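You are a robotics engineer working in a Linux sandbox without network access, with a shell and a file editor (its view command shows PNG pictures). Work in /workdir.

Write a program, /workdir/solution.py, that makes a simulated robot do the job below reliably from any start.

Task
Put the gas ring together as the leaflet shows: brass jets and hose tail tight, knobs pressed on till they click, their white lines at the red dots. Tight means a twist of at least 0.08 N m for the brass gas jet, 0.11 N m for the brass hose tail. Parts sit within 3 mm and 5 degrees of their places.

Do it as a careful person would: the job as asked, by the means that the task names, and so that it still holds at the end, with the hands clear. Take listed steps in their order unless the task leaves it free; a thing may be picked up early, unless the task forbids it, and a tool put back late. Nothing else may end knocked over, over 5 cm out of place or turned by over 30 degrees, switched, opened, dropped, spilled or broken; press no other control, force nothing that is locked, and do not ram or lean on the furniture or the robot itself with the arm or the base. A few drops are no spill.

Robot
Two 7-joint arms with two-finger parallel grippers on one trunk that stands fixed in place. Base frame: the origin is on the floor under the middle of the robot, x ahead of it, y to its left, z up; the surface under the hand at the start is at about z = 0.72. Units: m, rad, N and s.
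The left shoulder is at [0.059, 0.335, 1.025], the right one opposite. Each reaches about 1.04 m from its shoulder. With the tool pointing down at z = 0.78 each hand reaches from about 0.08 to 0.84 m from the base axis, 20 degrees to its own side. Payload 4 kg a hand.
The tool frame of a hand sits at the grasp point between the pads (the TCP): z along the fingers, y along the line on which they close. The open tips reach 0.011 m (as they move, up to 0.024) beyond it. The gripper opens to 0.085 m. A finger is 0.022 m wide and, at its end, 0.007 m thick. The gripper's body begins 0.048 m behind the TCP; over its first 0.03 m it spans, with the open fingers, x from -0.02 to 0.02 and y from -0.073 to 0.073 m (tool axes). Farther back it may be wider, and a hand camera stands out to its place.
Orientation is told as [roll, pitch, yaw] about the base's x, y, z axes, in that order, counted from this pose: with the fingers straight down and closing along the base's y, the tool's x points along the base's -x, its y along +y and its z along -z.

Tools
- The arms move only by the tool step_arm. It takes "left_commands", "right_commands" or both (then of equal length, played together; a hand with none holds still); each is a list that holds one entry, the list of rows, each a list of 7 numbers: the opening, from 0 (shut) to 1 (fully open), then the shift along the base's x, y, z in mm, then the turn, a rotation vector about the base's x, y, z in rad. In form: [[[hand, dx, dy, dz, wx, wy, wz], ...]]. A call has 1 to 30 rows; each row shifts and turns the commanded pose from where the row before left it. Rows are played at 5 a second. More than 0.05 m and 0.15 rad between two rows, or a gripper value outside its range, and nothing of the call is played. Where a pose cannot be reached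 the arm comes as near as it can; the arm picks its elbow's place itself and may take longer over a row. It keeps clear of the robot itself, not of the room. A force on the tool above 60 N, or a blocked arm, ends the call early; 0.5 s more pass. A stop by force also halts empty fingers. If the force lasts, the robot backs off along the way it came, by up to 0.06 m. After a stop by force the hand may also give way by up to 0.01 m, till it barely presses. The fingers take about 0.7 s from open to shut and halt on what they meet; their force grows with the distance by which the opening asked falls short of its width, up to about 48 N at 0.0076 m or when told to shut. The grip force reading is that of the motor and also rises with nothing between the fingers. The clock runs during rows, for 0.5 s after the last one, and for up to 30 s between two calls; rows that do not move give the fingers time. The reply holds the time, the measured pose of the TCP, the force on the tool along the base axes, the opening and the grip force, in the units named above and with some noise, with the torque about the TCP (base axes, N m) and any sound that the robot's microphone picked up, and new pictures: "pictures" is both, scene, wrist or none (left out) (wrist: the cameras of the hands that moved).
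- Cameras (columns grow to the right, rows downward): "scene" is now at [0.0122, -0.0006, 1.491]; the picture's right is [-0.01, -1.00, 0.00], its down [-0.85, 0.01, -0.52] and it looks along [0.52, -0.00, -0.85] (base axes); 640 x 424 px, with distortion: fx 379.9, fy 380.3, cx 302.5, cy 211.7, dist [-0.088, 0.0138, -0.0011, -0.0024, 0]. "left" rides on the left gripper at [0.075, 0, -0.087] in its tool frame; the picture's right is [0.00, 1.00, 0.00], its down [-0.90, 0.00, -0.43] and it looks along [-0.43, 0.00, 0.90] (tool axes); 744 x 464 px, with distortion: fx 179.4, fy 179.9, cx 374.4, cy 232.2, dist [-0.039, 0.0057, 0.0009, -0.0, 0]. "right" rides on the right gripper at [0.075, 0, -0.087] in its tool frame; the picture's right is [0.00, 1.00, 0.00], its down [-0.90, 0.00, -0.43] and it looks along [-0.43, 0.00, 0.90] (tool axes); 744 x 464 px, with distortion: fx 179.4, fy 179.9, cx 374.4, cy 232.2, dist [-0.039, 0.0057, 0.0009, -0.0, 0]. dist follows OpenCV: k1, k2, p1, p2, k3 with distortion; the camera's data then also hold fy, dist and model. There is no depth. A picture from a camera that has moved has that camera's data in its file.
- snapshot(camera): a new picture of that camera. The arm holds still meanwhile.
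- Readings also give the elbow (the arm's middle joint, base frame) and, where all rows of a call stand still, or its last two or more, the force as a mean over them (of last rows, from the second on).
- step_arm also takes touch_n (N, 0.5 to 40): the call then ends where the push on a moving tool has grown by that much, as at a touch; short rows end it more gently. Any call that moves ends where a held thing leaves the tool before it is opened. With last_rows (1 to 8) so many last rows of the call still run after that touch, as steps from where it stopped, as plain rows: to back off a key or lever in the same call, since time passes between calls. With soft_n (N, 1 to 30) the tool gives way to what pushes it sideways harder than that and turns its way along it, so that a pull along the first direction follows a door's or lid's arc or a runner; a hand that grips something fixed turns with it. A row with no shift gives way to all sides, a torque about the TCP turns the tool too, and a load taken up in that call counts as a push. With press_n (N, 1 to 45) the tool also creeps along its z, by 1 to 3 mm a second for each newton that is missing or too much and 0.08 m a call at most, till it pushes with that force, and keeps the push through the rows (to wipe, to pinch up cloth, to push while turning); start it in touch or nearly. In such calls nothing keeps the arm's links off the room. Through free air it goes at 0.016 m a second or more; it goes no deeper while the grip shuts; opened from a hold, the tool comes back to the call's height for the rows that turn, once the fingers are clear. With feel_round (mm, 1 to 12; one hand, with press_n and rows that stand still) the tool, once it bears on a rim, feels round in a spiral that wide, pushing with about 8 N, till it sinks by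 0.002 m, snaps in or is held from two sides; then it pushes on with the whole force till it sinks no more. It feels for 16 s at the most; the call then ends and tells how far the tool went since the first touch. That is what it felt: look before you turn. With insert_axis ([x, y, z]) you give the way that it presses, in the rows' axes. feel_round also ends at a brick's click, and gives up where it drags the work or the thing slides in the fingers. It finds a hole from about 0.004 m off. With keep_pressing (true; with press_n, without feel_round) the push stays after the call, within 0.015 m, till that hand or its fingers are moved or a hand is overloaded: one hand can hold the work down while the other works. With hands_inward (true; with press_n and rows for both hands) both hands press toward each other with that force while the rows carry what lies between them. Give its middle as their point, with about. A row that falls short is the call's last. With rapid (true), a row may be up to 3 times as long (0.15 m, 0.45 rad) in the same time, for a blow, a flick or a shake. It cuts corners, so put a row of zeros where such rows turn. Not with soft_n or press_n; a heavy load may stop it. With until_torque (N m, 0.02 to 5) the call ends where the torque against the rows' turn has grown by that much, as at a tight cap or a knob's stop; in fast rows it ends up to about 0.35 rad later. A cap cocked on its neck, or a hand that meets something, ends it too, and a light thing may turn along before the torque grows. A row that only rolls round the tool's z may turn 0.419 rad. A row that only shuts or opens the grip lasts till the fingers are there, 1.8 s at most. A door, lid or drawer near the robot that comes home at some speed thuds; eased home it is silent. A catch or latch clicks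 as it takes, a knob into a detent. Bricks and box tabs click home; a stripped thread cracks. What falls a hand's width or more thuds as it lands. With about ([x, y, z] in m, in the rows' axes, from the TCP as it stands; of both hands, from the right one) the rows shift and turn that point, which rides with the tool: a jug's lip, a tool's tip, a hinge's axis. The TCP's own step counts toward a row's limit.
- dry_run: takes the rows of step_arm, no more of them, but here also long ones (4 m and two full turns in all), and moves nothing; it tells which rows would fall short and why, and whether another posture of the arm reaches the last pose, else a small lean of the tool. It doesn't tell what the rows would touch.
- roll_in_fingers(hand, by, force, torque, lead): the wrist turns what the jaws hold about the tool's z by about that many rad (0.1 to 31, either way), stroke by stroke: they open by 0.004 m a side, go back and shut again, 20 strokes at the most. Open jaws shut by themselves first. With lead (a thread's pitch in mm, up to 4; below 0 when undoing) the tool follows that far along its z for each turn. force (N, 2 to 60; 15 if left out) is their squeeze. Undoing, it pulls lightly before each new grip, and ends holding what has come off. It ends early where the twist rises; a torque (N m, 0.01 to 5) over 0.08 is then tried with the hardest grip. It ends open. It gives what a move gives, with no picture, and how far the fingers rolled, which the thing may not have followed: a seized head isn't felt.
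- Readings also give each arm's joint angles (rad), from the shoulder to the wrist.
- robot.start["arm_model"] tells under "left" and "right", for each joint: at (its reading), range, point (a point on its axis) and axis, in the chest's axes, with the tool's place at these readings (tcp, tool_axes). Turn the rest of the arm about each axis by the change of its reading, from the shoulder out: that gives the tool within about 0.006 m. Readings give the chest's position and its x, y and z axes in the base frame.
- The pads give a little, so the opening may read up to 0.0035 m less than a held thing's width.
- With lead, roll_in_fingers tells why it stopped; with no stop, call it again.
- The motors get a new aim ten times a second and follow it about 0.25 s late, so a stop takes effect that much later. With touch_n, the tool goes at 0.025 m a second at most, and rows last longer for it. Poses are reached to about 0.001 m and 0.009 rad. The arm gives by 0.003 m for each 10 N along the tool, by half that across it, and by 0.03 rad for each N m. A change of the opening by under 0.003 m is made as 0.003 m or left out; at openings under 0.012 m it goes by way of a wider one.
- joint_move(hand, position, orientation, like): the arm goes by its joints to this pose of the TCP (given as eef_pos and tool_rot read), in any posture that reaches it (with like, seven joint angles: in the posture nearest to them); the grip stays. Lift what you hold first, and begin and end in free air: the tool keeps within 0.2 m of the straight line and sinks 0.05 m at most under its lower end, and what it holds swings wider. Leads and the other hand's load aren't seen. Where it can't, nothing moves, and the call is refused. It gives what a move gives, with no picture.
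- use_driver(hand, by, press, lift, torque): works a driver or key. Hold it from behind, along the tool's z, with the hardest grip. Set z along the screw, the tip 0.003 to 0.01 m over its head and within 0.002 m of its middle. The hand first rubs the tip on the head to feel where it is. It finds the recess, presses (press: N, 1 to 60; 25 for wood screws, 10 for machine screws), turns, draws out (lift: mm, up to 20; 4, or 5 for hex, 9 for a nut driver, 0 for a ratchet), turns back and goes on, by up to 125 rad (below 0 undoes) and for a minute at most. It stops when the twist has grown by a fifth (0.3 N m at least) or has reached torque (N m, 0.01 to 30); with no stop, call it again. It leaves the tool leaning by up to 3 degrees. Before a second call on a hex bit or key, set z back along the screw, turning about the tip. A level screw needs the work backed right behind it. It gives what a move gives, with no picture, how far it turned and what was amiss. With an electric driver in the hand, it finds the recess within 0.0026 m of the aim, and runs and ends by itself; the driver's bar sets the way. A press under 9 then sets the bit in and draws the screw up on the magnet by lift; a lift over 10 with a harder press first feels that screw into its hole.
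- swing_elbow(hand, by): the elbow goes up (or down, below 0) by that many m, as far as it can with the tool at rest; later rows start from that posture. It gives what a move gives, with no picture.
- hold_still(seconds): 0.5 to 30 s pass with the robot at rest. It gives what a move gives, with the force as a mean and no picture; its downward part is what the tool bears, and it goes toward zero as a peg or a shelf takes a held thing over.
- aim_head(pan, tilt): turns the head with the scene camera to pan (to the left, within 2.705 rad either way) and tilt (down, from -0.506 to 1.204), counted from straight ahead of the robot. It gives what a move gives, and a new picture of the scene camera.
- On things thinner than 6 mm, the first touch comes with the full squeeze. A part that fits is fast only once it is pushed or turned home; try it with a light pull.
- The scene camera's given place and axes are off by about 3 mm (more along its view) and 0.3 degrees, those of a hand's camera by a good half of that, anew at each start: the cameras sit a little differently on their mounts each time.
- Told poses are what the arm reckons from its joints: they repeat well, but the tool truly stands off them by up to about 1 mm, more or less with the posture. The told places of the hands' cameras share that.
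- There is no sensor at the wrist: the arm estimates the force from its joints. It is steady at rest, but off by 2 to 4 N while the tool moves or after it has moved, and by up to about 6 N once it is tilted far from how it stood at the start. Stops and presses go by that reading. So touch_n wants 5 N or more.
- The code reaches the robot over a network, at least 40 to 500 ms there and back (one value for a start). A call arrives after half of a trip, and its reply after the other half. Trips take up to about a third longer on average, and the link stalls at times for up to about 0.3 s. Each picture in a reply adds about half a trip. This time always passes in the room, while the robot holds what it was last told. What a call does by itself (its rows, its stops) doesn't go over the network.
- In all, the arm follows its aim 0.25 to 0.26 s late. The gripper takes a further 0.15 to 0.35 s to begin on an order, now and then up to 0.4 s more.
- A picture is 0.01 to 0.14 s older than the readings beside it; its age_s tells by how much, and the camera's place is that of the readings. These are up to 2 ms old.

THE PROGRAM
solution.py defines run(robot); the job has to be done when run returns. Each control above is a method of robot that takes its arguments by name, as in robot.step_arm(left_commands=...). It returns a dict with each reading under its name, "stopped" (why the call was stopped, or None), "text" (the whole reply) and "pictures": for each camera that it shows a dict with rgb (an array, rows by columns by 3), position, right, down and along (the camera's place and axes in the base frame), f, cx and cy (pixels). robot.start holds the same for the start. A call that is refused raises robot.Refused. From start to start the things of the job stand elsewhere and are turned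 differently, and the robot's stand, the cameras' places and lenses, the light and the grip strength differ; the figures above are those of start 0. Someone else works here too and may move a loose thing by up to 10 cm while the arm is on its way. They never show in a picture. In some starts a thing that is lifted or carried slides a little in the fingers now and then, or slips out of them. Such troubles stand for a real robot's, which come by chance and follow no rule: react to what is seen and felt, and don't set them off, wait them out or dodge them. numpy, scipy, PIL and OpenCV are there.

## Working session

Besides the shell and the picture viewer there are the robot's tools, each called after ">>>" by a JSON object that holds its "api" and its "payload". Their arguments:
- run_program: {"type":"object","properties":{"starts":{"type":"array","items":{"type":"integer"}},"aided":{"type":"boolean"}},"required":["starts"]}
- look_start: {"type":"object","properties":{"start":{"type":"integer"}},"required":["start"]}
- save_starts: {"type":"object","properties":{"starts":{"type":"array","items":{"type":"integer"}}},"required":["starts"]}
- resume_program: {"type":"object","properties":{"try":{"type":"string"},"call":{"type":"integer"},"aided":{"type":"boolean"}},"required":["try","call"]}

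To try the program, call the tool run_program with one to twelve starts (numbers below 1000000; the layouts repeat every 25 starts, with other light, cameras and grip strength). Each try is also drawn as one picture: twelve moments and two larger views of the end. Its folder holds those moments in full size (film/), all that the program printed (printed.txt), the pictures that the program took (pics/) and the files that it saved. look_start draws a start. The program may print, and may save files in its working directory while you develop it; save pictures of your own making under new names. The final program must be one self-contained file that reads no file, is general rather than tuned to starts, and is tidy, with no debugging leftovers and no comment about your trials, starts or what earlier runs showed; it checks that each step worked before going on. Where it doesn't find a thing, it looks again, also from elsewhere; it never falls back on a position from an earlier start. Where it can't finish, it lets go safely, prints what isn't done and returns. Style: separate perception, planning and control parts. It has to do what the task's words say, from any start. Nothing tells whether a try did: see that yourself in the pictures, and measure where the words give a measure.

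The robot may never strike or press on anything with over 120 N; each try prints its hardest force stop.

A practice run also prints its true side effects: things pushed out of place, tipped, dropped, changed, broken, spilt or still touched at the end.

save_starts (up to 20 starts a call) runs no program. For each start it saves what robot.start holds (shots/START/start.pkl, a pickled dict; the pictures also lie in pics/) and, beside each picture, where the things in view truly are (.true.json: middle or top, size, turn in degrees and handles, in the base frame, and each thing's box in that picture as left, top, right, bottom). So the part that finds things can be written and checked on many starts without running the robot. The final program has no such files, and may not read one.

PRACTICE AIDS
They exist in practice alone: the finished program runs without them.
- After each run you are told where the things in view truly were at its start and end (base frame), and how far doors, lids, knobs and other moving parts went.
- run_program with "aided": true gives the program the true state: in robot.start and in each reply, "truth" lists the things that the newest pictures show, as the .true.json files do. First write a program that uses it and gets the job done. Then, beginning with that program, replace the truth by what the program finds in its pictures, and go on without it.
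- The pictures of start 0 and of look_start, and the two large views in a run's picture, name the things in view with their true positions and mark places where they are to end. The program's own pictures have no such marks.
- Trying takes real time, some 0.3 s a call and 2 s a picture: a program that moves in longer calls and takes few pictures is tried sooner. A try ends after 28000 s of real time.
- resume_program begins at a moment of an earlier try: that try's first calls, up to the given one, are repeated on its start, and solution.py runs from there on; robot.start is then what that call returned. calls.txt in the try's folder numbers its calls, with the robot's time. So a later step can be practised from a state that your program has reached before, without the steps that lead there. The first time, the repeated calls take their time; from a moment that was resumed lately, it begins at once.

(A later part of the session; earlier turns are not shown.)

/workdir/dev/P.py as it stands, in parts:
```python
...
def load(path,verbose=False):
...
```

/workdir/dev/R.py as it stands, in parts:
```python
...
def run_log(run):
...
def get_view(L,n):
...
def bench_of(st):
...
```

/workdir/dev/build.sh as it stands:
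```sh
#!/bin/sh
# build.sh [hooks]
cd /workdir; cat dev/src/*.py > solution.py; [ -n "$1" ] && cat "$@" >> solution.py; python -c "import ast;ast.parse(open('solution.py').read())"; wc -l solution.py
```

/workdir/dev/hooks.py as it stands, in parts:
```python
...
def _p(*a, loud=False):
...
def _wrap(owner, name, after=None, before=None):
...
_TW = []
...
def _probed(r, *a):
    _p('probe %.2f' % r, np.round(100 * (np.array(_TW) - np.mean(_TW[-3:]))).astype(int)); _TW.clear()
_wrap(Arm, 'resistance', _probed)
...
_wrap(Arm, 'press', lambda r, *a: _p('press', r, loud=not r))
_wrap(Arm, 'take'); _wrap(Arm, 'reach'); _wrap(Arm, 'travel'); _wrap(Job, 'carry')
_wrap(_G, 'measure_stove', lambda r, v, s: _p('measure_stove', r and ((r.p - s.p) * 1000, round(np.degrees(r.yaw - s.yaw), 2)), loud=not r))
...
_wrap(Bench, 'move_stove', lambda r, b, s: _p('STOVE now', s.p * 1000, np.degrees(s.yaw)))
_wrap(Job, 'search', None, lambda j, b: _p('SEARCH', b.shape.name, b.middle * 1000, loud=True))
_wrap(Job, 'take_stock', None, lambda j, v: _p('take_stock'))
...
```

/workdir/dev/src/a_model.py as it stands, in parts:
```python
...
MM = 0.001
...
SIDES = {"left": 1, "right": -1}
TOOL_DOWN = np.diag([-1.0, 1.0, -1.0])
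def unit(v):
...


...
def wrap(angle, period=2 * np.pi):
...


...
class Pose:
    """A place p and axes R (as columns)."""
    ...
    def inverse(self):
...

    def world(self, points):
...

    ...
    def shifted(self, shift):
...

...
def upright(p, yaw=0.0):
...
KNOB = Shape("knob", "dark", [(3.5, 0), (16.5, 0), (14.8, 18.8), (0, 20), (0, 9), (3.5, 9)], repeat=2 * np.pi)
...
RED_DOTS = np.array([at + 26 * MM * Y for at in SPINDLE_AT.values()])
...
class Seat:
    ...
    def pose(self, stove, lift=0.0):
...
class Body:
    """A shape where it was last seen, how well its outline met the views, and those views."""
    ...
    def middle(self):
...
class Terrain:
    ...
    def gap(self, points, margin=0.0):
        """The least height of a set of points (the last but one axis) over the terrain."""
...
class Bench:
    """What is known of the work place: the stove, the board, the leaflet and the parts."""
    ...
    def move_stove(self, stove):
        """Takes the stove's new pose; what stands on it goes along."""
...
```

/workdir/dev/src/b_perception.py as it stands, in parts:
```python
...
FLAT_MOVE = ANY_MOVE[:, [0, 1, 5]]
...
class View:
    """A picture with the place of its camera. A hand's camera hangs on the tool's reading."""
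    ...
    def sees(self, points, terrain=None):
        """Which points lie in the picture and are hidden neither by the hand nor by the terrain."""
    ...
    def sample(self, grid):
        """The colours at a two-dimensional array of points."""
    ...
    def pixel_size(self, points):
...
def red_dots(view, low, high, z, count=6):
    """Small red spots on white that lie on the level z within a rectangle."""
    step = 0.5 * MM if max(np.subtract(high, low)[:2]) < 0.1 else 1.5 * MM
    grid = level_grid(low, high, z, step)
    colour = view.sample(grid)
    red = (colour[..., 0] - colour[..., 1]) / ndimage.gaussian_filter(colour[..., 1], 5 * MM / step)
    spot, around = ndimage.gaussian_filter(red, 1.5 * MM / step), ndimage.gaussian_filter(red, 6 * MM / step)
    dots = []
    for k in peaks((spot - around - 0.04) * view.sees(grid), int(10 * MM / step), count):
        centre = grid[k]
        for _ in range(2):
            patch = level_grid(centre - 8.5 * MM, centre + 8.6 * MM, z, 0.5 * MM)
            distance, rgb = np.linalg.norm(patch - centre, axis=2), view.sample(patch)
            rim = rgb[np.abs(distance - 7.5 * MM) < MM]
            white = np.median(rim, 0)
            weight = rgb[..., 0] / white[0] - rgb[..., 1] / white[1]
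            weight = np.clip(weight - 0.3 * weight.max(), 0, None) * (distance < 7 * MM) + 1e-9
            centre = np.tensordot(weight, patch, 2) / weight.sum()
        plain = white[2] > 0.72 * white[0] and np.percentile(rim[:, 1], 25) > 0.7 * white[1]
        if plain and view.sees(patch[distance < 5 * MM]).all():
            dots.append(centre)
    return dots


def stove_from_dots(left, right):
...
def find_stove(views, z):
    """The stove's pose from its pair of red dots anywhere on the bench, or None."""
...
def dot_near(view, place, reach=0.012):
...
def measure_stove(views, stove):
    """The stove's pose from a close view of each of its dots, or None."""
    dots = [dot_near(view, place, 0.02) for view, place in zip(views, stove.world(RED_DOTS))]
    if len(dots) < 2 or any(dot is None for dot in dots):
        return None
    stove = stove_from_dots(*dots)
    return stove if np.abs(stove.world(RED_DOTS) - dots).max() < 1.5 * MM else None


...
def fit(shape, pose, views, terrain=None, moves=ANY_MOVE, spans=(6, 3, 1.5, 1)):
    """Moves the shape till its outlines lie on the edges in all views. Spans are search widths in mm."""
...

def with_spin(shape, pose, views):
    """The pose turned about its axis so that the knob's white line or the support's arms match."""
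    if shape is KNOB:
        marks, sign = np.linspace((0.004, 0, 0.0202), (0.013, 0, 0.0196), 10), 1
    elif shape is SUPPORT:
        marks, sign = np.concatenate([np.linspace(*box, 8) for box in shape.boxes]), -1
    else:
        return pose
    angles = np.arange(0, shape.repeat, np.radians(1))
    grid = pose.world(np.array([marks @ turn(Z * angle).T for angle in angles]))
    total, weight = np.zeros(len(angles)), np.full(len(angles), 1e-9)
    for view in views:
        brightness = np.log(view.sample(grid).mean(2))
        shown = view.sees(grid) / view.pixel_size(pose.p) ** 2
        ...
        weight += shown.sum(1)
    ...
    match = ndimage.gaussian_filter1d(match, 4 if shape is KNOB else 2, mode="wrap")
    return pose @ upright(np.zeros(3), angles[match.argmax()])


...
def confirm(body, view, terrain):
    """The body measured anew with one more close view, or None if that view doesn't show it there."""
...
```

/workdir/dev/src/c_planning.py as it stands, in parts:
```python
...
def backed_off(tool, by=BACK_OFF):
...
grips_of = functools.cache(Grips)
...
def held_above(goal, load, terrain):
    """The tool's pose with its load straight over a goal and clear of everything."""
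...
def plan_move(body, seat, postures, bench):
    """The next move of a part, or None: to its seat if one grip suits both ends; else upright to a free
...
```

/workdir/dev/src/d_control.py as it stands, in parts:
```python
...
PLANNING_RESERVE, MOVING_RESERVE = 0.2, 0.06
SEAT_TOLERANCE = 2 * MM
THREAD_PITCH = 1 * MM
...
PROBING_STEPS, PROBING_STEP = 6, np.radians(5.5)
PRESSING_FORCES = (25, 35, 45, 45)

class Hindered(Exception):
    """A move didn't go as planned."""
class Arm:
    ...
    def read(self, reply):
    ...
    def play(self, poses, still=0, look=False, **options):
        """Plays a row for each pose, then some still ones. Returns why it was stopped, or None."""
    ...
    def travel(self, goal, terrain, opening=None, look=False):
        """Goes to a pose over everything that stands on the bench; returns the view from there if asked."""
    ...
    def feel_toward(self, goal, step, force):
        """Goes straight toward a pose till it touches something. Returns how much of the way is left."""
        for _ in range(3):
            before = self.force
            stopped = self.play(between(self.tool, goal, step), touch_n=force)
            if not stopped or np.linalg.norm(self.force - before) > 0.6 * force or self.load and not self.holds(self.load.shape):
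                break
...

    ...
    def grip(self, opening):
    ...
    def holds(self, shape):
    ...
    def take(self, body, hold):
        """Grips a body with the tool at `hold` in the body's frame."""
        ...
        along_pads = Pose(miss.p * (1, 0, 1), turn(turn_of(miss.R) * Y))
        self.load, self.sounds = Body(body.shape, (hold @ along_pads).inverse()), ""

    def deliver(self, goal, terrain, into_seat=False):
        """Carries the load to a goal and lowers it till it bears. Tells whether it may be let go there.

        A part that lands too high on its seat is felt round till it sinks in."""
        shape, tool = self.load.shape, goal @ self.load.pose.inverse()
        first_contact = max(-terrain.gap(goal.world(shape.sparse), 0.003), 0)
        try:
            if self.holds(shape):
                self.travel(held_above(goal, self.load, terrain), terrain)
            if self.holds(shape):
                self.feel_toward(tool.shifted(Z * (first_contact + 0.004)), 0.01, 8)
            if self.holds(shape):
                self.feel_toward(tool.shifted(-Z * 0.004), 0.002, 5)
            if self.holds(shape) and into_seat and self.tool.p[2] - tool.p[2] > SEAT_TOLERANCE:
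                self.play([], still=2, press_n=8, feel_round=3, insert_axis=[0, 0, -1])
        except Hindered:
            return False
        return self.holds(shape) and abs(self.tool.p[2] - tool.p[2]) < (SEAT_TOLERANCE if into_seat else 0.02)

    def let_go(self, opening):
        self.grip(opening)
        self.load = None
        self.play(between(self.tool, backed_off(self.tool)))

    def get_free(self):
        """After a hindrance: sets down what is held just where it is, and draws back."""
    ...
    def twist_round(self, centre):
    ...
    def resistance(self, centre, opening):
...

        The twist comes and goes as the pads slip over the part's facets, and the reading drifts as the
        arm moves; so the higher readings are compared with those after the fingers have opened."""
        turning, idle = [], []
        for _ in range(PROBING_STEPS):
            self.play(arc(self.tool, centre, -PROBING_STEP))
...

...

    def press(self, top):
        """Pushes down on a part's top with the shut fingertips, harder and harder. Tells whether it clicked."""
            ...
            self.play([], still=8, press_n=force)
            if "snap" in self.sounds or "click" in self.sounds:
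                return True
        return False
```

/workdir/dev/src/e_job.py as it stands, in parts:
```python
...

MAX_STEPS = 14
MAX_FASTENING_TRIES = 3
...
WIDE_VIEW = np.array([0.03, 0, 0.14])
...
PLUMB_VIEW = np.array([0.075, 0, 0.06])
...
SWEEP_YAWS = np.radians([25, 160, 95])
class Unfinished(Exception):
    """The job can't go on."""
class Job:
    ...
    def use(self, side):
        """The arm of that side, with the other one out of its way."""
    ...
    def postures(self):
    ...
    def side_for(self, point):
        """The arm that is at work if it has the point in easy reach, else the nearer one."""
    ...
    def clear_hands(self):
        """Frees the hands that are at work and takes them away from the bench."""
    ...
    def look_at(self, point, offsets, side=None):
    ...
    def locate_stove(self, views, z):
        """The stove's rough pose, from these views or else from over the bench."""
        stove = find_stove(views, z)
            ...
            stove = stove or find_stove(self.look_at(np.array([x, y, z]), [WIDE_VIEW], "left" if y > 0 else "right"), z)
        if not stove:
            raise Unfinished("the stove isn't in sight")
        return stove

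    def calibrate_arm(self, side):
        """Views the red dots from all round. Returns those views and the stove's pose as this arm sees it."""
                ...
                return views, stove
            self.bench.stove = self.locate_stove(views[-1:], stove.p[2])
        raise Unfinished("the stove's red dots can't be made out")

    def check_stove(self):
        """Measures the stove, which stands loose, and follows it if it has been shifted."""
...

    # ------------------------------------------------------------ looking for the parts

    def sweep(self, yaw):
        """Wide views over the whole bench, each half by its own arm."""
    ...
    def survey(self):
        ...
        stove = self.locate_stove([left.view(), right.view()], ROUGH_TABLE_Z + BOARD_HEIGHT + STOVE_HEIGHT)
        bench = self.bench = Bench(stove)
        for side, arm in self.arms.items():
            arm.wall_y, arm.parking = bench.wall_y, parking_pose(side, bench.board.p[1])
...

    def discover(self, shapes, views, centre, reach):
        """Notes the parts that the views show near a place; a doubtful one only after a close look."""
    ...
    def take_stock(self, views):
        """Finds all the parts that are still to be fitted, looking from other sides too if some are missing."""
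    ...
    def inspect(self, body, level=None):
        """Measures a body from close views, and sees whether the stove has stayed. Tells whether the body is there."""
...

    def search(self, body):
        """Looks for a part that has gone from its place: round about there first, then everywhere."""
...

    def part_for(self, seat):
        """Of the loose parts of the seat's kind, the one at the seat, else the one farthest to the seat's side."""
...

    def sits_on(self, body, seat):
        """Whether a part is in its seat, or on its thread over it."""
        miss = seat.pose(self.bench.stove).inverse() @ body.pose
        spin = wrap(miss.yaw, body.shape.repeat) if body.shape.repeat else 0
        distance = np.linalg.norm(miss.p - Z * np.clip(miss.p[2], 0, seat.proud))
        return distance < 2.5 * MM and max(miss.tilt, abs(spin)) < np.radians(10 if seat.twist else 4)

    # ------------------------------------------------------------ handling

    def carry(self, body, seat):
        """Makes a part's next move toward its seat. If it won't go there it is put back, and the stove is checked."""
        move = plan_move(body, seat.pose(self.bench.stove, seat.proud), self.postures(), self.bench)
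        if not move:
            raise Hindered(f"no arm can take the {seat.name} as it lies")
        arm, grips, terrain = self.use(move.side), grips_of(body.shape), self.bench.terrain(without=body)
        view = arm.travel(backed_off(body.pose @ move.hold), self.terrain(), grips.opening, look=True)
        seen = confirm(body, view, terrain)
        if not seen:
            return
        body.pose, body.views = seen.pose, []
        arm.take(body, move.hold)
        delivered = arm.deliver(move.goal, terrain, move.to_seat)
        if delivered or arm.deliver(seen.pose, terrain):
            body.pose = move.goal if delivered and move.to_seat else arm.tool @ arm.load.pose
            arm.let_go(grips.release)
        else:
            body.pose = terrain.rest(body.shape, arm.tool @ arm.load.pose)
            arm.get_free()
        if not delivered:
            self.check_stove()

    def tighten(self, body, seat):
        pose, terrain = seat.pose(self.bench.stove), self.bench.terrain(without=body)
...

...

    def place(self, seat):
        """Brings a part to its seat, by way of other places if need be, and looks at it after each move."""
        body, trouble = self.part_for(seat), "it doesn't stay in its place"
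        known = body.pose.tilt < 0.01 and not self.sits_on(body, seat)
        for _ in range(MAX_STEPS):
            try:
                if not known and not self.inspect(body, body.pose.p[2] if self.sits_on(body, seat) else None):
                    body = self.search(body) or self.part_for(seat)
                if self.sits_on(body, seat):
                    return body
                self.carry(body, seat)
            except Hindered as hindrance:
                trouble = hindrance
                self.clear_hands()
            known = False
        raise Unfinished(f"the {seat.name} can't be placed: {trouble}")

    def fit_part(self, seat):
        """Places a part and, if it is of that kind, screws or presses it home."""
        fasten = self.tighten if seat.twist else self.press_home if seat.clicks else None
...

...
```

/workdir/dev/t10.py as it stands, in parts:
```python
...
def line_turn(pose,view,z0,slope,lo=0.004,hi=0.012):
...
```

```bash
cd /workdir && cp -r dev/src dev/src_ctx5 && python - <<'EOF'
import re
def sub(path, old, new):
    s=open(path).read(); assert s.count(old)==1,(path,old[:50],s.count(old)); open(path,'w').write(s.replace(old,new))
B,D,E='dev/src/b_perception.py','dev/src/d_control.py','dev/src/e_job.py'
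sub(B,'np.percentile(rim[:, 1], 25) > 0.7 * white[1]','np.percentile(rim[:, 1], 25) > 0.5 * white[1]')
sub(B,'''    """The stove's pose from a close view of each of its dots, or None."""
    dots = [dot_near(view, place, 0.02) for view, place in zip(views, stove.world(RED_DOTS))]
    if len(dots) < 2 or any(dot is None for dot in dots):
        return None
    stove = stove_from_dots(*dots)
''','''    """The stove's pose from close views of its dots, or None."""
    sightings = [[dot for view in views if (dot := dot_near(view, place, 0.02)) is not None]
                 for place in stove.world(RED_DOTS)]
    if not all(sightings):
        return None
    dots = [np.mean(places, 0) for places in sightings]
    stove = stove_from_dots(*dots)
''')
sub(B,'''def with_spin(shape, pose, views):''','''def line_turn(pose, views):
    """How far the knob's white line is turned from the pose's x axis, from its course over the knob's top."""
    along, across = np.meshgrid(np.linspace(4, 12, 12) * MM, np.linspace(-3.5, 3.5, 29) * MM, indexing="ij")
    grid = pose.world(np.dstack([along, across, np.full(along.shape, 20.3 * MM)]))
    slopes, trust = [0.0], [1e-6]
    for view in views:
        if view.sees(grid).all() and unit(view.pose.p - grid[0, 0]) @ pose.z > 0.6:
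            brightness = view.sample(grid).mean(2)
            dark, white = np.percentile(brightness, (20, 100), axis=1)[..., None]
            weight = np.clip(brightness - (0.65 * dark + 0.35 * white), 1e-6, None)
            slopes.append(np.polyfit(along[:, 0], np.average(across, 1, weight), 1)[0])
            trust.append((MM / view.pixel_size(pose.p)) ** 4)
    return np.average(slopes, weights=trust)


def with_spin(shape, pose, views):''')
sub(B,'''    return pose @ upright(np.zeros(3), angles[match.argmax()])
''','''    pose = pose @ upright(np.zeros(3), angles[match.argmax()])
    return pose @ upright(np.zeros(3), line_turn(pose, views)) if shape is KNOB else pose
''')

sub(D,'PRESSING_FORCES = (25, 35, 45, 45)','PRESSING_FORCES = (25, 35, 45)')
sub(D,'''        self.load, self.sounds = Body(body.shape, (hold @ along_pads).inverse()), ""
''','''        self.load = Body(body.shape, (hold @ along_pads).inverse())
        self.sounds = self.partner.sounds = ""

    def draw_out(self, terrain):
        """Lifts the load gently out of whatever it stands in, so that it can't drag that along."""
        depth = -terrain.gap((self.tool @ self.load.pose).world(self.load.shape.sparse), 0.003)
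        if depth > 2 * MM and self.feel_toward(self.tool.shifted(Z * (depth + 0.006)), 0.004, 10) > 0.004:
            raise Hindered("the part is caught")
''')
s=open(D).read()
a=s.index('    def deliver('); b=s.index('    def let_go(')
s=s[:a]+'''    def deliver(self, goal, terrain, into_seat=False):
        """Carries the load to a goal and lowers it till it bears. Tells whether it may be let go there.

        A part that lands too high on its seat is felt round till it sinks in."""
        shape, tool = self.load.shape, goal @ self.load.pose.inverse()
        first_contact = max(-terrain.gap(goal.world(shape.sparse), 0.003), 0)
        steps = (lambda: self.draw_out(terrain),
                 lambda: self.travel(held_above(goal, self.load, terrain), terrain),
                 lambda: self.feel_toward(tool.shifted(Z * (first_contact + 0.004)), 0.01, 8),
                 lambda: self.feel_toward(tool.shifted(-Z * LOWEST_LANDING), 0.002, 5))
        try:
            for step in steps:
                if not self.holds(shape):
                    return False
                step()
            if self.holds(shape) and into_seat and self.tool.p[2] - tool.p[2] > SEAT_TOLERANCE:
                verdict = self.play([], still=2, press_n=8, feel_round=3, insert_axis=[0, 0, -1])
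                if "sank" in (verdict or ""):
                    return self.holds(shape)
        except Hindered:
            return False
        lowest, highest = (1.5 * MM - LOWEST_LANDING, SEAT_TOLERANCE) if into_seat else (-0.02, 0.02)
        return self.holds(shape) and lowest < self.tool.p[2] - tool.p[2] < highest

'''+s[b:]
open(D,'w').write(s)
sub(D,'SEAT_TOLERANCE = 2 * MM','SEAT_TOLERANCE, LOWEST_LANDING = 2 * MM, 8 * MM')
sub(D,'''        turning, idle = [], []
''','''        turning = []
''')
sub(D,'''        for _ in range(3):
            self.grip(opening)
            idle.append(self.twist_round(centre))
        return np.mean(sorted(turning)[PROBING_STEPS // 2:]) - np.mean(idle)''','''        self.grip(opening)
        return np.mean(sorted(turning)[PROBING_STEPS // 2:]) - self.twist_round(centre)''')
sub(D,'with those after the fingers have opened','with the one after the fingers have opened')
sub(D,'''            if "snap" in self.sounds or "click" in self.sounds:
                return True
        return False''','''            if self.heard_click():
                return True
        self.play([self.tool.shifted(-Z * 0.004)], still=4)
        return self.heard_click()''')
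sub(D,'''    def press(self, top):''','''    def heard_click(self):
        return "snap" in self.sounds or "click" in self.sounds

    def press(self, top):''')

sub(E,'MAX_STEPS = 14','MAX_STEPS = 20')
sub(E,'''        """The stove's rough pose, from these views or else from over the bench."""''','''        """The stove's rough pose, from these views or else from over the bench; or None."""''')
sub(E,'''        if not stove:
            raise Unfinished("the stove isn't in sight")
        return stove

    def calibrate_arm''','''        return stove

    def calibrate_arm''')
sub(E,'self.bench.stove = self.locate_stove(views[-1:], stove.p[2])','self.bench.stove = self.locate_stove(views[-1:], stove.p[2]) or stove')
sub(E,'''        bench = self.bench = Bench(stove)
''','''        if not stove:
            raise Unfinished("the stove isn't in sight")
        bench = self.bench = Bench(stove)
''')
s=open(E).read()
a=s.index('    def check_stove('); b=s.index('    # ------------------------------------------------------------ looking for the parts')
s=s[:a]+'''    def inspect_stove(self, rough):
        """The stove's pose from over its left dot, where no knob hides either dot; or None."""
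        side = self.side_for(rough.world(RED_DOTS.mean(0)))
        points = rough.world(RED_DOTS[0] + np.outer((-0.03, 0.03), X))
        return measure_stove([view for point in points for view in self.look_at(point, [PLUMB_VIEW], side)], rough)

    def check_stove(self):
        """Measures the stove, which stands loose, and follows it if it has been shifted."""
        known = self.bench.stove
        stove, doubt = self.inspect_stove(known), MM
        if not stove:
            rough = self.locate_stove(self.look_at(known.world(RED_DOTS[0]), [WIDE_VIEW]), known.p[2]) or known
            stove = self.inspect_stove(rough)
            stove, doubt = (stove, doubt) if stove else (rough, 3 * MM)
        if np.abs(stove.world(RED_DOTS) - known.world(RED_DOTS)).max() > doubt:
            self.bench.move_stove(stove)

'''+s[b:]
a=s.index('    def search('); b=s.index('    def part_for(')
s=s[:a]+'''    def search(self, body, seat):
        """Looks for a part that has gone from its place: round about there, then on its seat, then everywhere."""
        bench = self.bench
        bench.loose = [other for other in bench.loose if other is not body]
        centre = np.array([np.clip(body.middle[0], 0.52, 0.8), body.middle[1], bench.board.p[2]])
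        views = [view for x, y in ((-1, -1), (-1, 1), (1, 1), (1, -1))
                 for view in self.look_at(centre + (0.06 * x, 0.07 * y, 0), [WIDE_VIEW], self.side_for(centre))]
        found = self.discover([body.shape], views, body.middle, 0.13 + body.shape.size)
        if found:
            return found[0]
        bench.loose.append(Body(seat.shape, seat.pose(bench.stove, seat.proud)))
        if not self.inspect(bench.loose[-1]):
            self.take_stock(self.sweep(SWEEP_YAWS[0]))
        return self.part_for(seat)

'''+s[b:]
a=s.index('    def sits_on('); b=s.index('    def tighten(')
s=s[:a]+'''    def sits_on(self, body, seat):
        """Whether a part is in its seat, or on its thread over it."""
        miss = seat.pose(self.bench.stove).inverse() @ body.pose
        spin = wrap(miss.yaw, body.shape.repeat) if body.shape.repeat else 0
        distance = np.linalg.norm(miss.p - Z * np.clip(miss.p[2], 0, seat.proud))
        return distance < 2.5 * MM and miss.tilt < np.radians(10 if seat.twist else 4) and abs(spin) < np.radians(3)

    # ------------------------------------------------------------ handling

    def carry(self, body, seat):
        """Makes a part's next move toward its seat. If it won't go there it is put back, and the stove is checked."""
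        move = plan_move(body, seat.pose(self.bench.stove, seat.proud), self.postures(), self.bench)
        if not move:
            raise Hindered("no arm can take it as it lies")
        arm, grips, terrain = self.use(move.side), grips_of(body.shape), self.bench.terrain(without=body)
        view = arm.travel(backed_off(body.pose @ move.hold), self.terrain(), grips.opening, look=True)
        seen = confirm(body, view, terrain)
        if not seen:
            raise Hindered("it isn't where it was")
        body.pose, body.views = seen.pose, []
        arm.take(body, move.hold)
        delivered = arm.deliver(move.goal, terrain, move.to_seat)
        set_down = delivered or arm.deliver(seen.pose, terrain)
        body.pose = move.goal if delivered and move.to_seat else arm.tool @ arm.load.pose
        if not set_down:
            raise Hindered("it slipped or is caught")
        arm.let_go(grips.release)
        if not delivered:
            self.check_stove()

'''+s[b:]
a=s.index('    def place('); b=s.index('    def fit_part(')
s=s[:a]+'''    def place(self, seat):
        """Brings a part to its seat, by way of other places if need be, and looks at it after each move."""
        body, trouble = self.part_for(seat), "it doesn't stay in its place"
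        known, lost = body.pose.tilt < 0.01 and not self.sits_on(body, seat), False
        for _ in range(MAX_STEPS):
            try:
                body = self.search(body, seat) if lost else body
                lost = not (known or self.inspect(body, body.pose.p[2] if self.sits_on(body, seat) else None))
                if not lost and self.sits_on(body, seat):
                    return body
                if not lost:
                    self.carry(body, seat)
            except Hindered as hindrance:
                trouble, lost = hindrance, not self.sits_on(body, seat)
                self.clear_hands()
            known = False
        raise Unfinished(f"the {seat.name} can't be placed: {trouble}")

'''+s[b:]
open(E,'w').write(s)
H='dev/hooks.py'
sub(H,"lambda j, b: _p('SEARCH'","lambda j, b, s: _p('SEARCH'")
sub(H,"np.mean(_TW[-3:])","_TW[-1]")
sub(H,"_wrap(Arm, 'take');","_wrap(Arm, 'draw_out'); _wrap(Arm, 'take');")
EOF
cat > dev/t11.py <<'EOF'
exec(open('dev/R.py').read())
L=run_log('014_start41'); B=bench_of(L['states'][-1])
for n,e in enumerate(L['views']):
    if 283<e['call']<289:
        v=get_view(L,n); print(n,[None if (d:=dot_near(v,p,.02)) is None else ((d-p)*1000)[:2].round(1) for p in B.stove.world(RED_DOTS)])
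# find_stove on all saved starts
bad=0
for f in sorted(glob.glob('shots/*/start.pkl'),key=lambda f:int(f.split('/')[1])):
    s=pickle.load(open(f,'rb')); vs=[]
    for h in SIDES:
        vs.append(View(s['pictures'][h],Pose(np.array(s[h+'_eef_pos']),Rotation.from_euler('xyz',s[h+'_tool_rot']).as_matrix()@TOOL_DOWN),s[h+'_opening']))
    st=find_stove(vs,.772); print(f.split('/')[1], st and ((st.p*1000).round(0),round(np.degrees(st.yaw),1)),end='; ')
print()
# knob spin with all the views that were used
E=[]
for run in ('014_start26','014_start27','014_start42','014_start44','014_start41'):
    L=run_log(run)
    for n,e in enumerate(L['views']):
        if n<14: continue
        for t in e['truth'] or []:
            if 'knob' in t['name'] and 'size' in t and t['tilt']==0:
                c=np.array(t['centre']); d=np.linalg.norm(c-e['pic']['position'])
                if d<.19:
                    v=get_view(L,n); pose=upright(c-KNOB.middle,np.radians(t['yaw']+180))
                    if not v.sees(pose.world(KNOB.sparse)).all(): continue
                    b=fit(KNOB,pose,[v],None,FLAT_MOVE,spans=(2,1,1))
                    E.append((d*1000,np.degrees(wrap(with_spin(KNOB,b.pose,[v]).yaw-pose.yaw))))
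E=np.array(E); print(len(E),E[:,1].std(),np.sort(np.abs(E[:,1]))[-10:])
EOF
python dev/t11.py
```

```text
55 [array([ 0.5, -0.3]), array([ 0.3, -0.3])]
56 [array([0.5, 1.6]), array([ 0.2, -0.3])]
57 [array([ 0.6, -0. ]), array([ 0.4, -0. ])]
58 [array([ 0.2, -0.2]), array([ 0. , -0.4])]
59 [array([0.7, 1.3]), array([ 0.3, -0.4])]
0 (array([692.,  44., 772.]), np.float64(0.1)); 1 (array([693.,  42., 772.]), np.float64(-0.1)); 2 (array([691.,  43., 772.]), np.float64(-0.1)); 3 None; 4 (array([695., -56., 772.]), np.float64(-0.0)); 5 (array([693.,  42., 772.]), np.float64(-0.2)); 6 (array([693.,  41., 772.]), np.float64(-0.1)); 7 (array([691.,  92., 772.]), np.float64(-0.1)); 8 (array([689.,  40., 772.]), np.float64(-0.2)); 9 (array([691.,  38., 772.]), np.float64(-0.3)); 10 (array([691.,  94., 772.]), np.float64(-0.1)); 11 (array([692.,  43., 772.]), np.float64(0.1)); 12 None; 13 (array([690.,  92., 772.]), np.float64(-0.3)); 14 (array([690.,  -9., 772.]), np.float64(-0.3)); 15 (array([689.,  43., 772.]), np.float64(-0.3)); 16 None; 17 (array([693.,  40., 772.]), np.float64(-0.1)); 18 (array([692., 140., 772.]), np.float64(-0.1)); 19 (array([689.,  40., 772.]), np.float64(0.5)); 20 (array([692.,  41., 772.]), np.float64(-0.3)); 21 (array([690.,  45., 772.]), np.float64(-0.3)); 22 None; 23 (array([691., -63., 772.]), np.float64(-0.3)); 24 (array([692., -57., 772.]), np.float64(-0.2)); 25 (array([694.,  43., 772.]), np.float64(-0.2)); 26 None; 27 (array([693.,  43., 772.]), np.float64(-0.0)); 
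104 0.5549769916224252 [0.94 0.96 0.98 1.2  1.23 1.29 1.44 1.46 1.81 2.06]
```

```bash
cd /workdir && dev/build.sh dev/hooks.py && python -m pyflakes solution.py 2>/dev/null | head; python -c "
import solution" && rm -f log.txt
```

```text
1832 solution.py
```

>>> {"api": "run_program", "payload": {"starts": [46,103,106,112,113,122], "aided": true}}

```text
start 46: the program ran to its end; ended at 1124 s after 440 calls; force stops 0; side effects: none; picture: runs/015_start46/film.png
truly, at the start (base frame, m): burner drip ring middle [0.532, 0.42, 0.737], turned -121.0 degrees; burner throat middle [0.836, 0.258, 0.741], turned 49.0 degrees; large flame crown middle [0.675, -0.197, 0.736], turned -90.0 degrees; large burner cap middle [0.532, 0.275, 0.737], turned 7.0 degrees; round pan support middle [0.779, 0.436, 0.761], turned 23.0 degrees; burner drip ring middle [0.563, -0.388, 0.737], turned 24.0 degrees; burner throat middle [0.839, -0.131, 0.739], turned 59.0 degrees; small flame crown middle [0.675, 0.283, 0.736], turned -90.0 degrees; small burner cap middle [0.575, -0.219, 0.737], turned -90.0 degrees; round pan support middle [0.723, -0.319, 0.763], turned -90.0 degrees; brass gas jet middle [0.543, 0.103, 0.739], turned -90.0 degrees; gas ring knob middle [0.54, 0.183, 0.74], turned -115.0 degrees; brass gas jet middle [0.543, -0.017, 0.739], turned -90.0 degrees; gas ring knob middle [0.531, -0.061, 0.74], turned 168.0 degrees; brass hose tail middle [0.548, 0.02, 0.739], turned -92.0 degrees; table gas ring middle [0.693, 0.043, 0.761], turned -90.0 degrees
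truly, at the end (base frame, m): burner drip ring middle [0.667, 0.273, 0.749], turned -156.0 degrees; burner throat middle [0.836, 0.258, 0.741], turned 49.0 degrees; large flame crown middle [0.675, -0.197, 0.736], turned -90.0 degrees; large burner cap middle [0.532, 0.275, 0.737], turned 7.0 degrees; round pan support middle [0.78, 0.436, 0.761], turned 23.0 degrees; burner drip ring middle [0.717, 0.139, 0.779], turned -112.0 degrees; burner throat middle [0.839, -0.131, 0.739], turned 59.0 degrees; small flame crown middle [0.675, 0.283, 0.736], turned -90.0 degrees; small burner cap middle [0.575, -0.219, 0.737], turned -90.0 degrees; round pan support middle [0.723, -0.319, 0.763], turned -90.0 degrees; brass gas jet middle [0.717, 0.14, 0.795], turned -87.0 degrees; gas ring knob middle [0.618, 0.091, 0.785], turned -91.0 degrees; brass gas jet middle [0.717, -0.054, 0.795], turned -111.0 degrees; gas ring knob middle [0.618, -0.006, 0.785], turned -90.0 degrees; brass hose tail middle [0.773, 0.043, 0.794], turned 123.0 degrees
[136 362] measure_stove None
[139 368] measure_stove None
[200 527] measure_stove None
[203 533] measure_stove None
[334 820] STOP stopped in row 13 (left hand): the held thing left the tool; the commanded pose is now the measured one
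[334 820] EXC in travel Hindered('stopped in row 13 (left hand): the held thing left the tool; the commanded pose is now the measured one')
[334 820] deliver False off [-0.8 -1.  51.4] o 0.0
[334 820] deliver False off [ 184.4 -281.6   93.4] o 0.0
[337 826] SEARCH drip ring [716.4 138.5 830.5]
[341 836] find_parts 0 of 1
[345 846] inspect False [] drip ring [717.1 139.5 779. ] tilt 0 yaw -0 score 1.00 TRUE err [ 52.1 -55.5  -5. ] tilt 6 yaw -151.0 z [0.77, 0.798]
[364 893] find_parts 9 of 10
[384 955] find_parts 9 of 10
[404 1017] find_parts 9 of 10
[416 1071] STOP stopped in row 2 (right hand): it sank and bears again, or is held from two sides; the commanded pose is now t
Stopped, because the right drip ring can't be found. Not fitted: right drip ring, left burner throat, right burner throat, left large flame crown, right small flame crown, left large burner cap, right small burner cap, left pan support, right pan support
[440 1124] end; cpu 81 rss 521

start 103: the program ran to its end; ended at 1114 s after 478 calls; force stops 0; side effects: none; picture: runs/015_start103/film.png
truly, at the start (base frame, m): burner drip ring middle [0.611, 0.422, 0.737], turned 3.0 degrees; burner throat middle [0.839, 0.177, 0.739], turned 103.0 degrees; large flame crown middle [0.675, -0.197, 0.736], turned -90.0 degrees; large burner cap middle [0.502, 0.28, 0.734], turned -120.0 degrees; round pan support middle [0.806, 0.449, 0.76], turned 55.0 degrees; burner drip ring middle [0.538, -0.369, 0.737], turned -81.0 degrees; burner throat middle [0.824, -0.198, 0.739], turned -118.0 degrees; small flame crown middle [0.698, 0.266, 0.736], turned -4.0 degrees; small burner cap middle [0.56, -0.262, 0.737], turned 5.0 degrees; round pan support middle [0.725, -0.338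, 0.763], turned 170.0 degrees; brass gas jet middle [0.564, 0.1, 0.739], turned 46.0 degrees; gas ring knob middle [0.54, 0.183, 0.74], turned -115.0 degrees; brass gas jet middle [0.543, -0.017, 0.739], turned -90.0 degrees; gas ring knob middle [0.527, -0.076, 0.74], turned -47.0 degrees; brass hose tail middle [0.478, 0.11, 0.729], turned -69.0 degrees; table gas ring middle [0.693, 0.043, 0.761], turned -90.0 degrees
truly, at the end (base frame, m): burner drip ring middle [0.717, 0.14, 0.779], turned -147.0 degrees; burner throat middle [0.717, 0.141, 0.795], turned 74.0 degrees; large flame crown middle [0.717, 0.14, 0.815], turned -120.0 degrees; large burner cap middle [0.718, 0.14, 0.822], turned -95.0 degrees; round pan support middle [0.718, 0.14, 0.805], turned 0.0 degrees; burner drip ring middle [0.718, -0.054, 0.779], turned -95.0 degrees; burner throat middle [0.718, -0.054, 0.795], turned -86.0 degrees; small flame crown middle [0.717, -0.054, 0.815], turned 14.0 degrees; small burner cap middle [0.717, -0.054, 0.822], turned -68.0 degrees; round pan support middle [0.717, -0.055, 0.805], turned -180.0 degrees; gas ring knob middle [0.618, 0.091, 0.785], turned -90.0 degrees; gas ring knob middle [0.618, -0.006, 0.785], turned -89.0 degrees; brass hose tail middle [0.773, 0.043, 0.794], turned 150.0 degrees
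[193 492] measure_stove None
[196 499] measure_stove None
The gas ring is put together.
[478 1113] end; cpu 42 rss 437

start 106: the program ran to its end; ended at 1142 s after 503 calls; force stops 0; side effects: none; picture: runs/015_start106/film.png
truly, at the start (base frame, m): burner drip ring middle [0.549, 0.465, 0.737], turned 109.0 degrees; burner throat middle [0.786, 0.275, 0.749], turned -60.0 degrees; large flame crown middle [0.675, -0.197, 0.736], turned -90.0 degrees; large burner cap middle [0.501, 0.343, 0.734], turned 92.0 degrees; round pan support middle [0.777, 0.472, 0.76], turned 98.0 degrees; burner drip ring middle [0.533, -0.403, 0.736], turned -106.0 degrees; burner throat middle [0.76, -0.192, 0.749], turned -90.0 degrees; small flame crown middle [0.676, 0.298, 0.736], turned 134.0 degrees; small burner cap middle [0.521, -0.278, 0.737], turned -18.0 degrees; round pan support middle [0.705, -0.391, 0.763], turned 179.0 degrees; brass gas jet middle [0.543, 0.103, 0.739], turned -90.0 degrees; gas ring knob middle [0.549, 0.163, 0.74], turned 56.0 degrees; brass gas jet middle [0.489, -0.012, 0.729], turned -94.0 degrees; gas ring knob middle [0.56, -0.144, 0.74], turned 99.0 degrees; brass hose tail middle [0.54, 0.067, 0.739], turned 169.0 degrees; table gas ring middle [0.693, 0.043, 0.761], turned -90.0 degrees
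truly, at the end (base frame, m): burner drip ring middle [0.717, 0.14, 0.779], turned 66.0 degrees; burner throat middle [0.717, 0.141, 0.795], turned -68.0 degrees; large flame crown middle [0.717, 0.14, 0.815], turned -121.0 degrees; large burner cap middle [0.717, 0.14, 0.822], turned -58.0 degrees; round pan support middle [0.717, 0.14, 0.805], turned 0.0 degrees; burner drip ring middle [0.718, -0.053, 0.779], turned 60.0 degrees; burner throat middle [0.718, -0.054, 0.795], turned -75.0 degrees; small flame crown middle [0.717, -0.054, 0.815], turned 60.0 degrees; small burner cap middle [0.717, -0.054, 0.822], turned -74.0 degrees; round pan support middle [0.717, -0.053, 0.805], turned -90.0 degrees; gas ring knob middle [0.618, 0.092, 0.785], turned -90.0 degrees; gas ring knob middle [0.618, -0.005, 0.785], turned -91.0 degrees; brass hose tail middle [0.773, 0.043, 0.794], turned 151.0 degrees
[193 467] measure_stove None
[196 473] measure_stove None
[351 808] confirm view 78 None moved None
[354 812] SEARCH burner throat [785.8 275.2 749.5]
The gas ring is put together.
[503 1142] end; cpu 47 rss 470

start 112: the program ran to its end; ended at 63 s after 24 calls; force stops 0; side effects: none; picture: runs/015_start112/film.png
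truly, at the start (base frame, m): burner drip ring middle [0.539, 0.495, 0.737], turned 177.0 degrees; burner throat middle [0.843, 0.41, 0.739], turned 12.0 degrees; large flame crown middle [0.675, -0.097, 0.736], turned -90.0 degrees; large burner cap middle [0.543, 0.393, 0.737], turned 89.0 degrees; round pan support middle [0.73, 0.569, 0.763], turned 162.0 degrees; burner drip ring middle [0.534, -0.252, 0.737], turned -17.0 degrees; burner throat middle [0.76, -0.092, 0.749], turned -90.0 degrees; small flame crown middle [0.685, 0.433, 0.736], turned -135.0 degrees; small burner cap middle [0.501, -0.082, 0.734], turned -158.0 degrees; round pan support middle [0.723, -0.219, 0.763], turned -90.0 degrees; brass gas jet middle [0.543, 0.203, 0.739], turned -90.0 degrees; gas ring knob middle [0.556, 0.274, 0.74], turned 16.0 degrees; brass gas jet middle [0.525, 0.127, 0.739], turned 56.0 degrees; gas ring knob middle [0.54, 0.003, 0.74], turned -65.0 degrees; brass hose tail middle [0.545, 0.164, 0.739], turned -75.0 degrees; table gas ring middle [0.693, 0.143, 0.761], turned -90.0 degrees
truly, at the end (base frame, m): burner drip ring middle [0.539, 0.495, 0.737], turned 177.0 degrees; burner throat middle [0.843, 0.41, 0.739], turned 12.0 degrees; large flame crown middle [0.675, -0.097, 0.736], turned -90.0 degrees; large burner cap middle [0.543, 0.393, 0.737], turned 89.0 degrees; round pan support middle [0.73, 0.569, 0.763], turned 162.0 degrees; burner drip ring middle [0.534, -0.252, 0.737], turned -17.0 degrees; burner throat middle [0.76, -0.092, 0.749], turned -90.0 degrees; small flame crown middle [0.685, 0.433, 0.736], turned -135.0 degrees; small burner cap middle [0.501, -0.082, 0.734], turned -158.0 degrees; round pan support middle [0.723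, -0.219, 0.763], turned -90.0 degrees; brass gas jet middle [0.543, 0.203, 0.739], turned -90.0 degrees; gas ring knob middle [0.556, 0.274, 0.74], turned 16.0 degrees; brass gas jet middle [0.525, 0.127, 0.739], turned 56.0 degrees; gas ring knob middle [0.54, 0.003, 0.74], turned -65.0 degrees; brass hose tail middle [0.545, 0.164, 0.739], turned -75.0 degrees; gas ring board middle [0.655, 0.143, 0.725], turned -90.0 degrees
Stopped, because the stove's red dots can't be made out. Not fitted: hose tail, left gas jet, right gas jet, left knob, right knob, left drip ring, right drip ring, left burner throat, right burner throat, left large flame crown, right small flame crown, left large burner cap, right small burner cap, left pan support, right pan support
[24 63] end; cpu 3 rss 183

start 113: the program ran to its end; ended at 1142 s after 492 calls; force stops 0; side effects: none; picture: runs/015_start113/film.png
truly, at the start (base frame, m): burner drip ring middle [0.518, 0.461, 0.737], turned -111.0 degrees; burner throat middle [0.818, 0.316, 0.744], turned 165.0 degrees; large flame crown middle [0.675, -0.147, 0.736], turned -90.0 degrees; large burner cap middle [0.524, 0.33, 0.737], turned 84.0 degrees; round pan support middle [0.736, 0.456, 0.763], turned -6.0 degrees; burner drip ring middle [0.568, -0.328, 0.737], turned 128.0 degrees; burner throat middle [0.76, -0.142, 0.749], turned -90.0 degrees; small flame crown middle [0.649, 0.332, 0.736], turned 166.0 degrees; small burner cap middle [0.538, -0.161, 0.737], turned -30.0 degrees; round pan support middle [0.723, -0.269, 0.763], turned -90.0 degrees; brass gas jet middle [0.561, 0.154, 0.739], turned -97.0 degrees; gas ring knob middle [0.5, 0.248, 0.736], turned -18.0 degrees; brass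 gas jet middle [0.545, 0.004, 0.739], turned 112.0 degrees; gas ring knob middle [0.543, -0.091, 0.74], turned -76.0 degrees; brass hose tail middle [0.556, 0.091, 0.739], turned 171.0 degrees; table gas ring middle [0.693, 0.093, 0.761], turned -90.0 degrees
truly, at the end (base frame, m): burner drip ring middle [0.717, 0.19, 0.779], turned 24.0 degrees; burner throat middle [0.717, 0.191, 0.795], turned -152.0 degrees; large flame crown middle [0.717, 0.19, 0.815], turned -46.0 degrees; large burner cap middle [0.717, 0.189, 0.822], turned 68.0 degrees; round pan support middle [0.716, 0.191, 0.805], turned -90.0 degrees; burner drip ring middle [0.717, -0.004, 0.779], turned 128.0 degrees; burner throat middle [0.717, -0.004, 0.795], turned -75.0 degrees; small flame crown middle [0.718, -0.003, 0.815], turned -166.0 degrees; small burner cap middle [0.717, -0.003, 0.822], turned -120.0 degrees; round pan support middle [0.717, -0.004, 0.805], turned -90.0 degrees; gas ring knob middle [0.619, 0.142, 0.785], turned -90.0 degrees; gas ring knob middle [0.619, 0.045, 0.785], turned -90.0 degrees; brass hose tail middle [0.774, 0.094, 0.794], turned 150.0 degrees
[47 150] inspect False [] hose tail [619.7  92.9 793.8] tilt 0 yaw -135 score 0.58 TRUE err [63.7  1.9 54.8] tilt 106 yaw 171.0 z [0.723, 0.754]
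[47 150] SEARCH hose tail [619.7  92.9 793.8]
[47 150] find_parts 0 of 1
[52 167] inspect False [] hose tail [773.1  93.9 798.3] tilt 0 yaw 0 score 1.00 TRUE err [154.1   1.9   8.3] tilt 0 yaw -177.0 z [0.772, 0.808]
[215 559] measure_stove None
[218 565] measure_stove None
[297 733] measure_stove None
[300 738] measure_stove None
[325 785] measure_stove None
[328 791] measure_stove None
The gas ring is put together.
[492 1142] end; cpu 65 rss 469

start 122: the program ran to its end; ended at 943 s after 441 calls; force stops 0; side effects: none; picture: runs/015_start122/film.png
truly, at the start (base frame, m): burner drip ring middle [0.522, 0.453, 0.737], turned -161.0 degrees; burner throat middle [0.852, 0.224, 0.739], turned 169.0 degrees; large flame crown middle [0.675, -0.197, 0.736], turned -90.0 degrees; large burner cap middle [0.548, 0.277, 0.737], turned -177.0 degrees; round pan support middle [0.773, 0.481, 0.76], turned -136.0 degrees; burner drip ring middle [0.55, -0.374, 0.737], turned -128.0 degrees; burner throat middle [0.817, -0.193, 0.744], turned 175.0 degrees; small flame crown middle [0.675, 0.283, 0.736], turned -90.0 degrees; small burner cap middle [0.589, -0.201, 0.737], turned -171.0 degrees; round pan support middle [0.723, -0.319, 0.763], turned -90.0 degrees; brass gas jet middle [0.543, 0.138, 0.739], turned 97.0 degrees; gas ring knob middle [0.526, 0.213, 0.74], turned -4.0 degrees; brass gas jet middle [0.56, -0.048, 0.739], turned 39.0 degrees; gas ring knob middle [0.555, -0.126, 0.74], turned 93.0 degrees; brass hose tail middle [0.506, 0.055, 0.734], turned 138.0 degrees; table gas ring middle [0.693, 0.043, 0.761], turned -90.0 degrees
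truly, at the end (base frame, m): burner drip ring middle [0.717, 0.139, 0.779], turned 151.0 degrees; burner throat middle [0.717, 0.14, 0.795], turned 147.0 degrees; large flame crown middle [0.718, 0.139, 0.815], turned 28.0 degrees; large burner cap middle [0.718, 0.139, 0.822], turned -178.0 degrees; round pan support middle [0.717, 0.139, 0.805], turned 180.0 degrees; burner drip ring middle [0.718, -0.054, 0.779], turned -143.0 degrees; burner throat middle [0.717, -0.054, 0.795], turned -118.0 degrees; small flame crown middle [0.717, -0.054, 0.815], turned -46.0 degrees; small burner cap middle [0.717, -0.054, 0.822], turned 114.0 degrees; round pan support middle [0.716, -0.054, 0.805], turned -90.0 degrees; gas ring knob middle [0.618, 0.091, 0.785], turned -90.0 degrees; gas ring knob middle [0.618, -0.006, 0.785], turned -91.0 degrees; brass hose tail middle [0.773, 0.043, 0.794], turned 82.0 degrees
[169 406] measure_stove None
[172 411] measure_stove None
The gas ring is put together.
[441 942] end; cpu 39 rss 434
```

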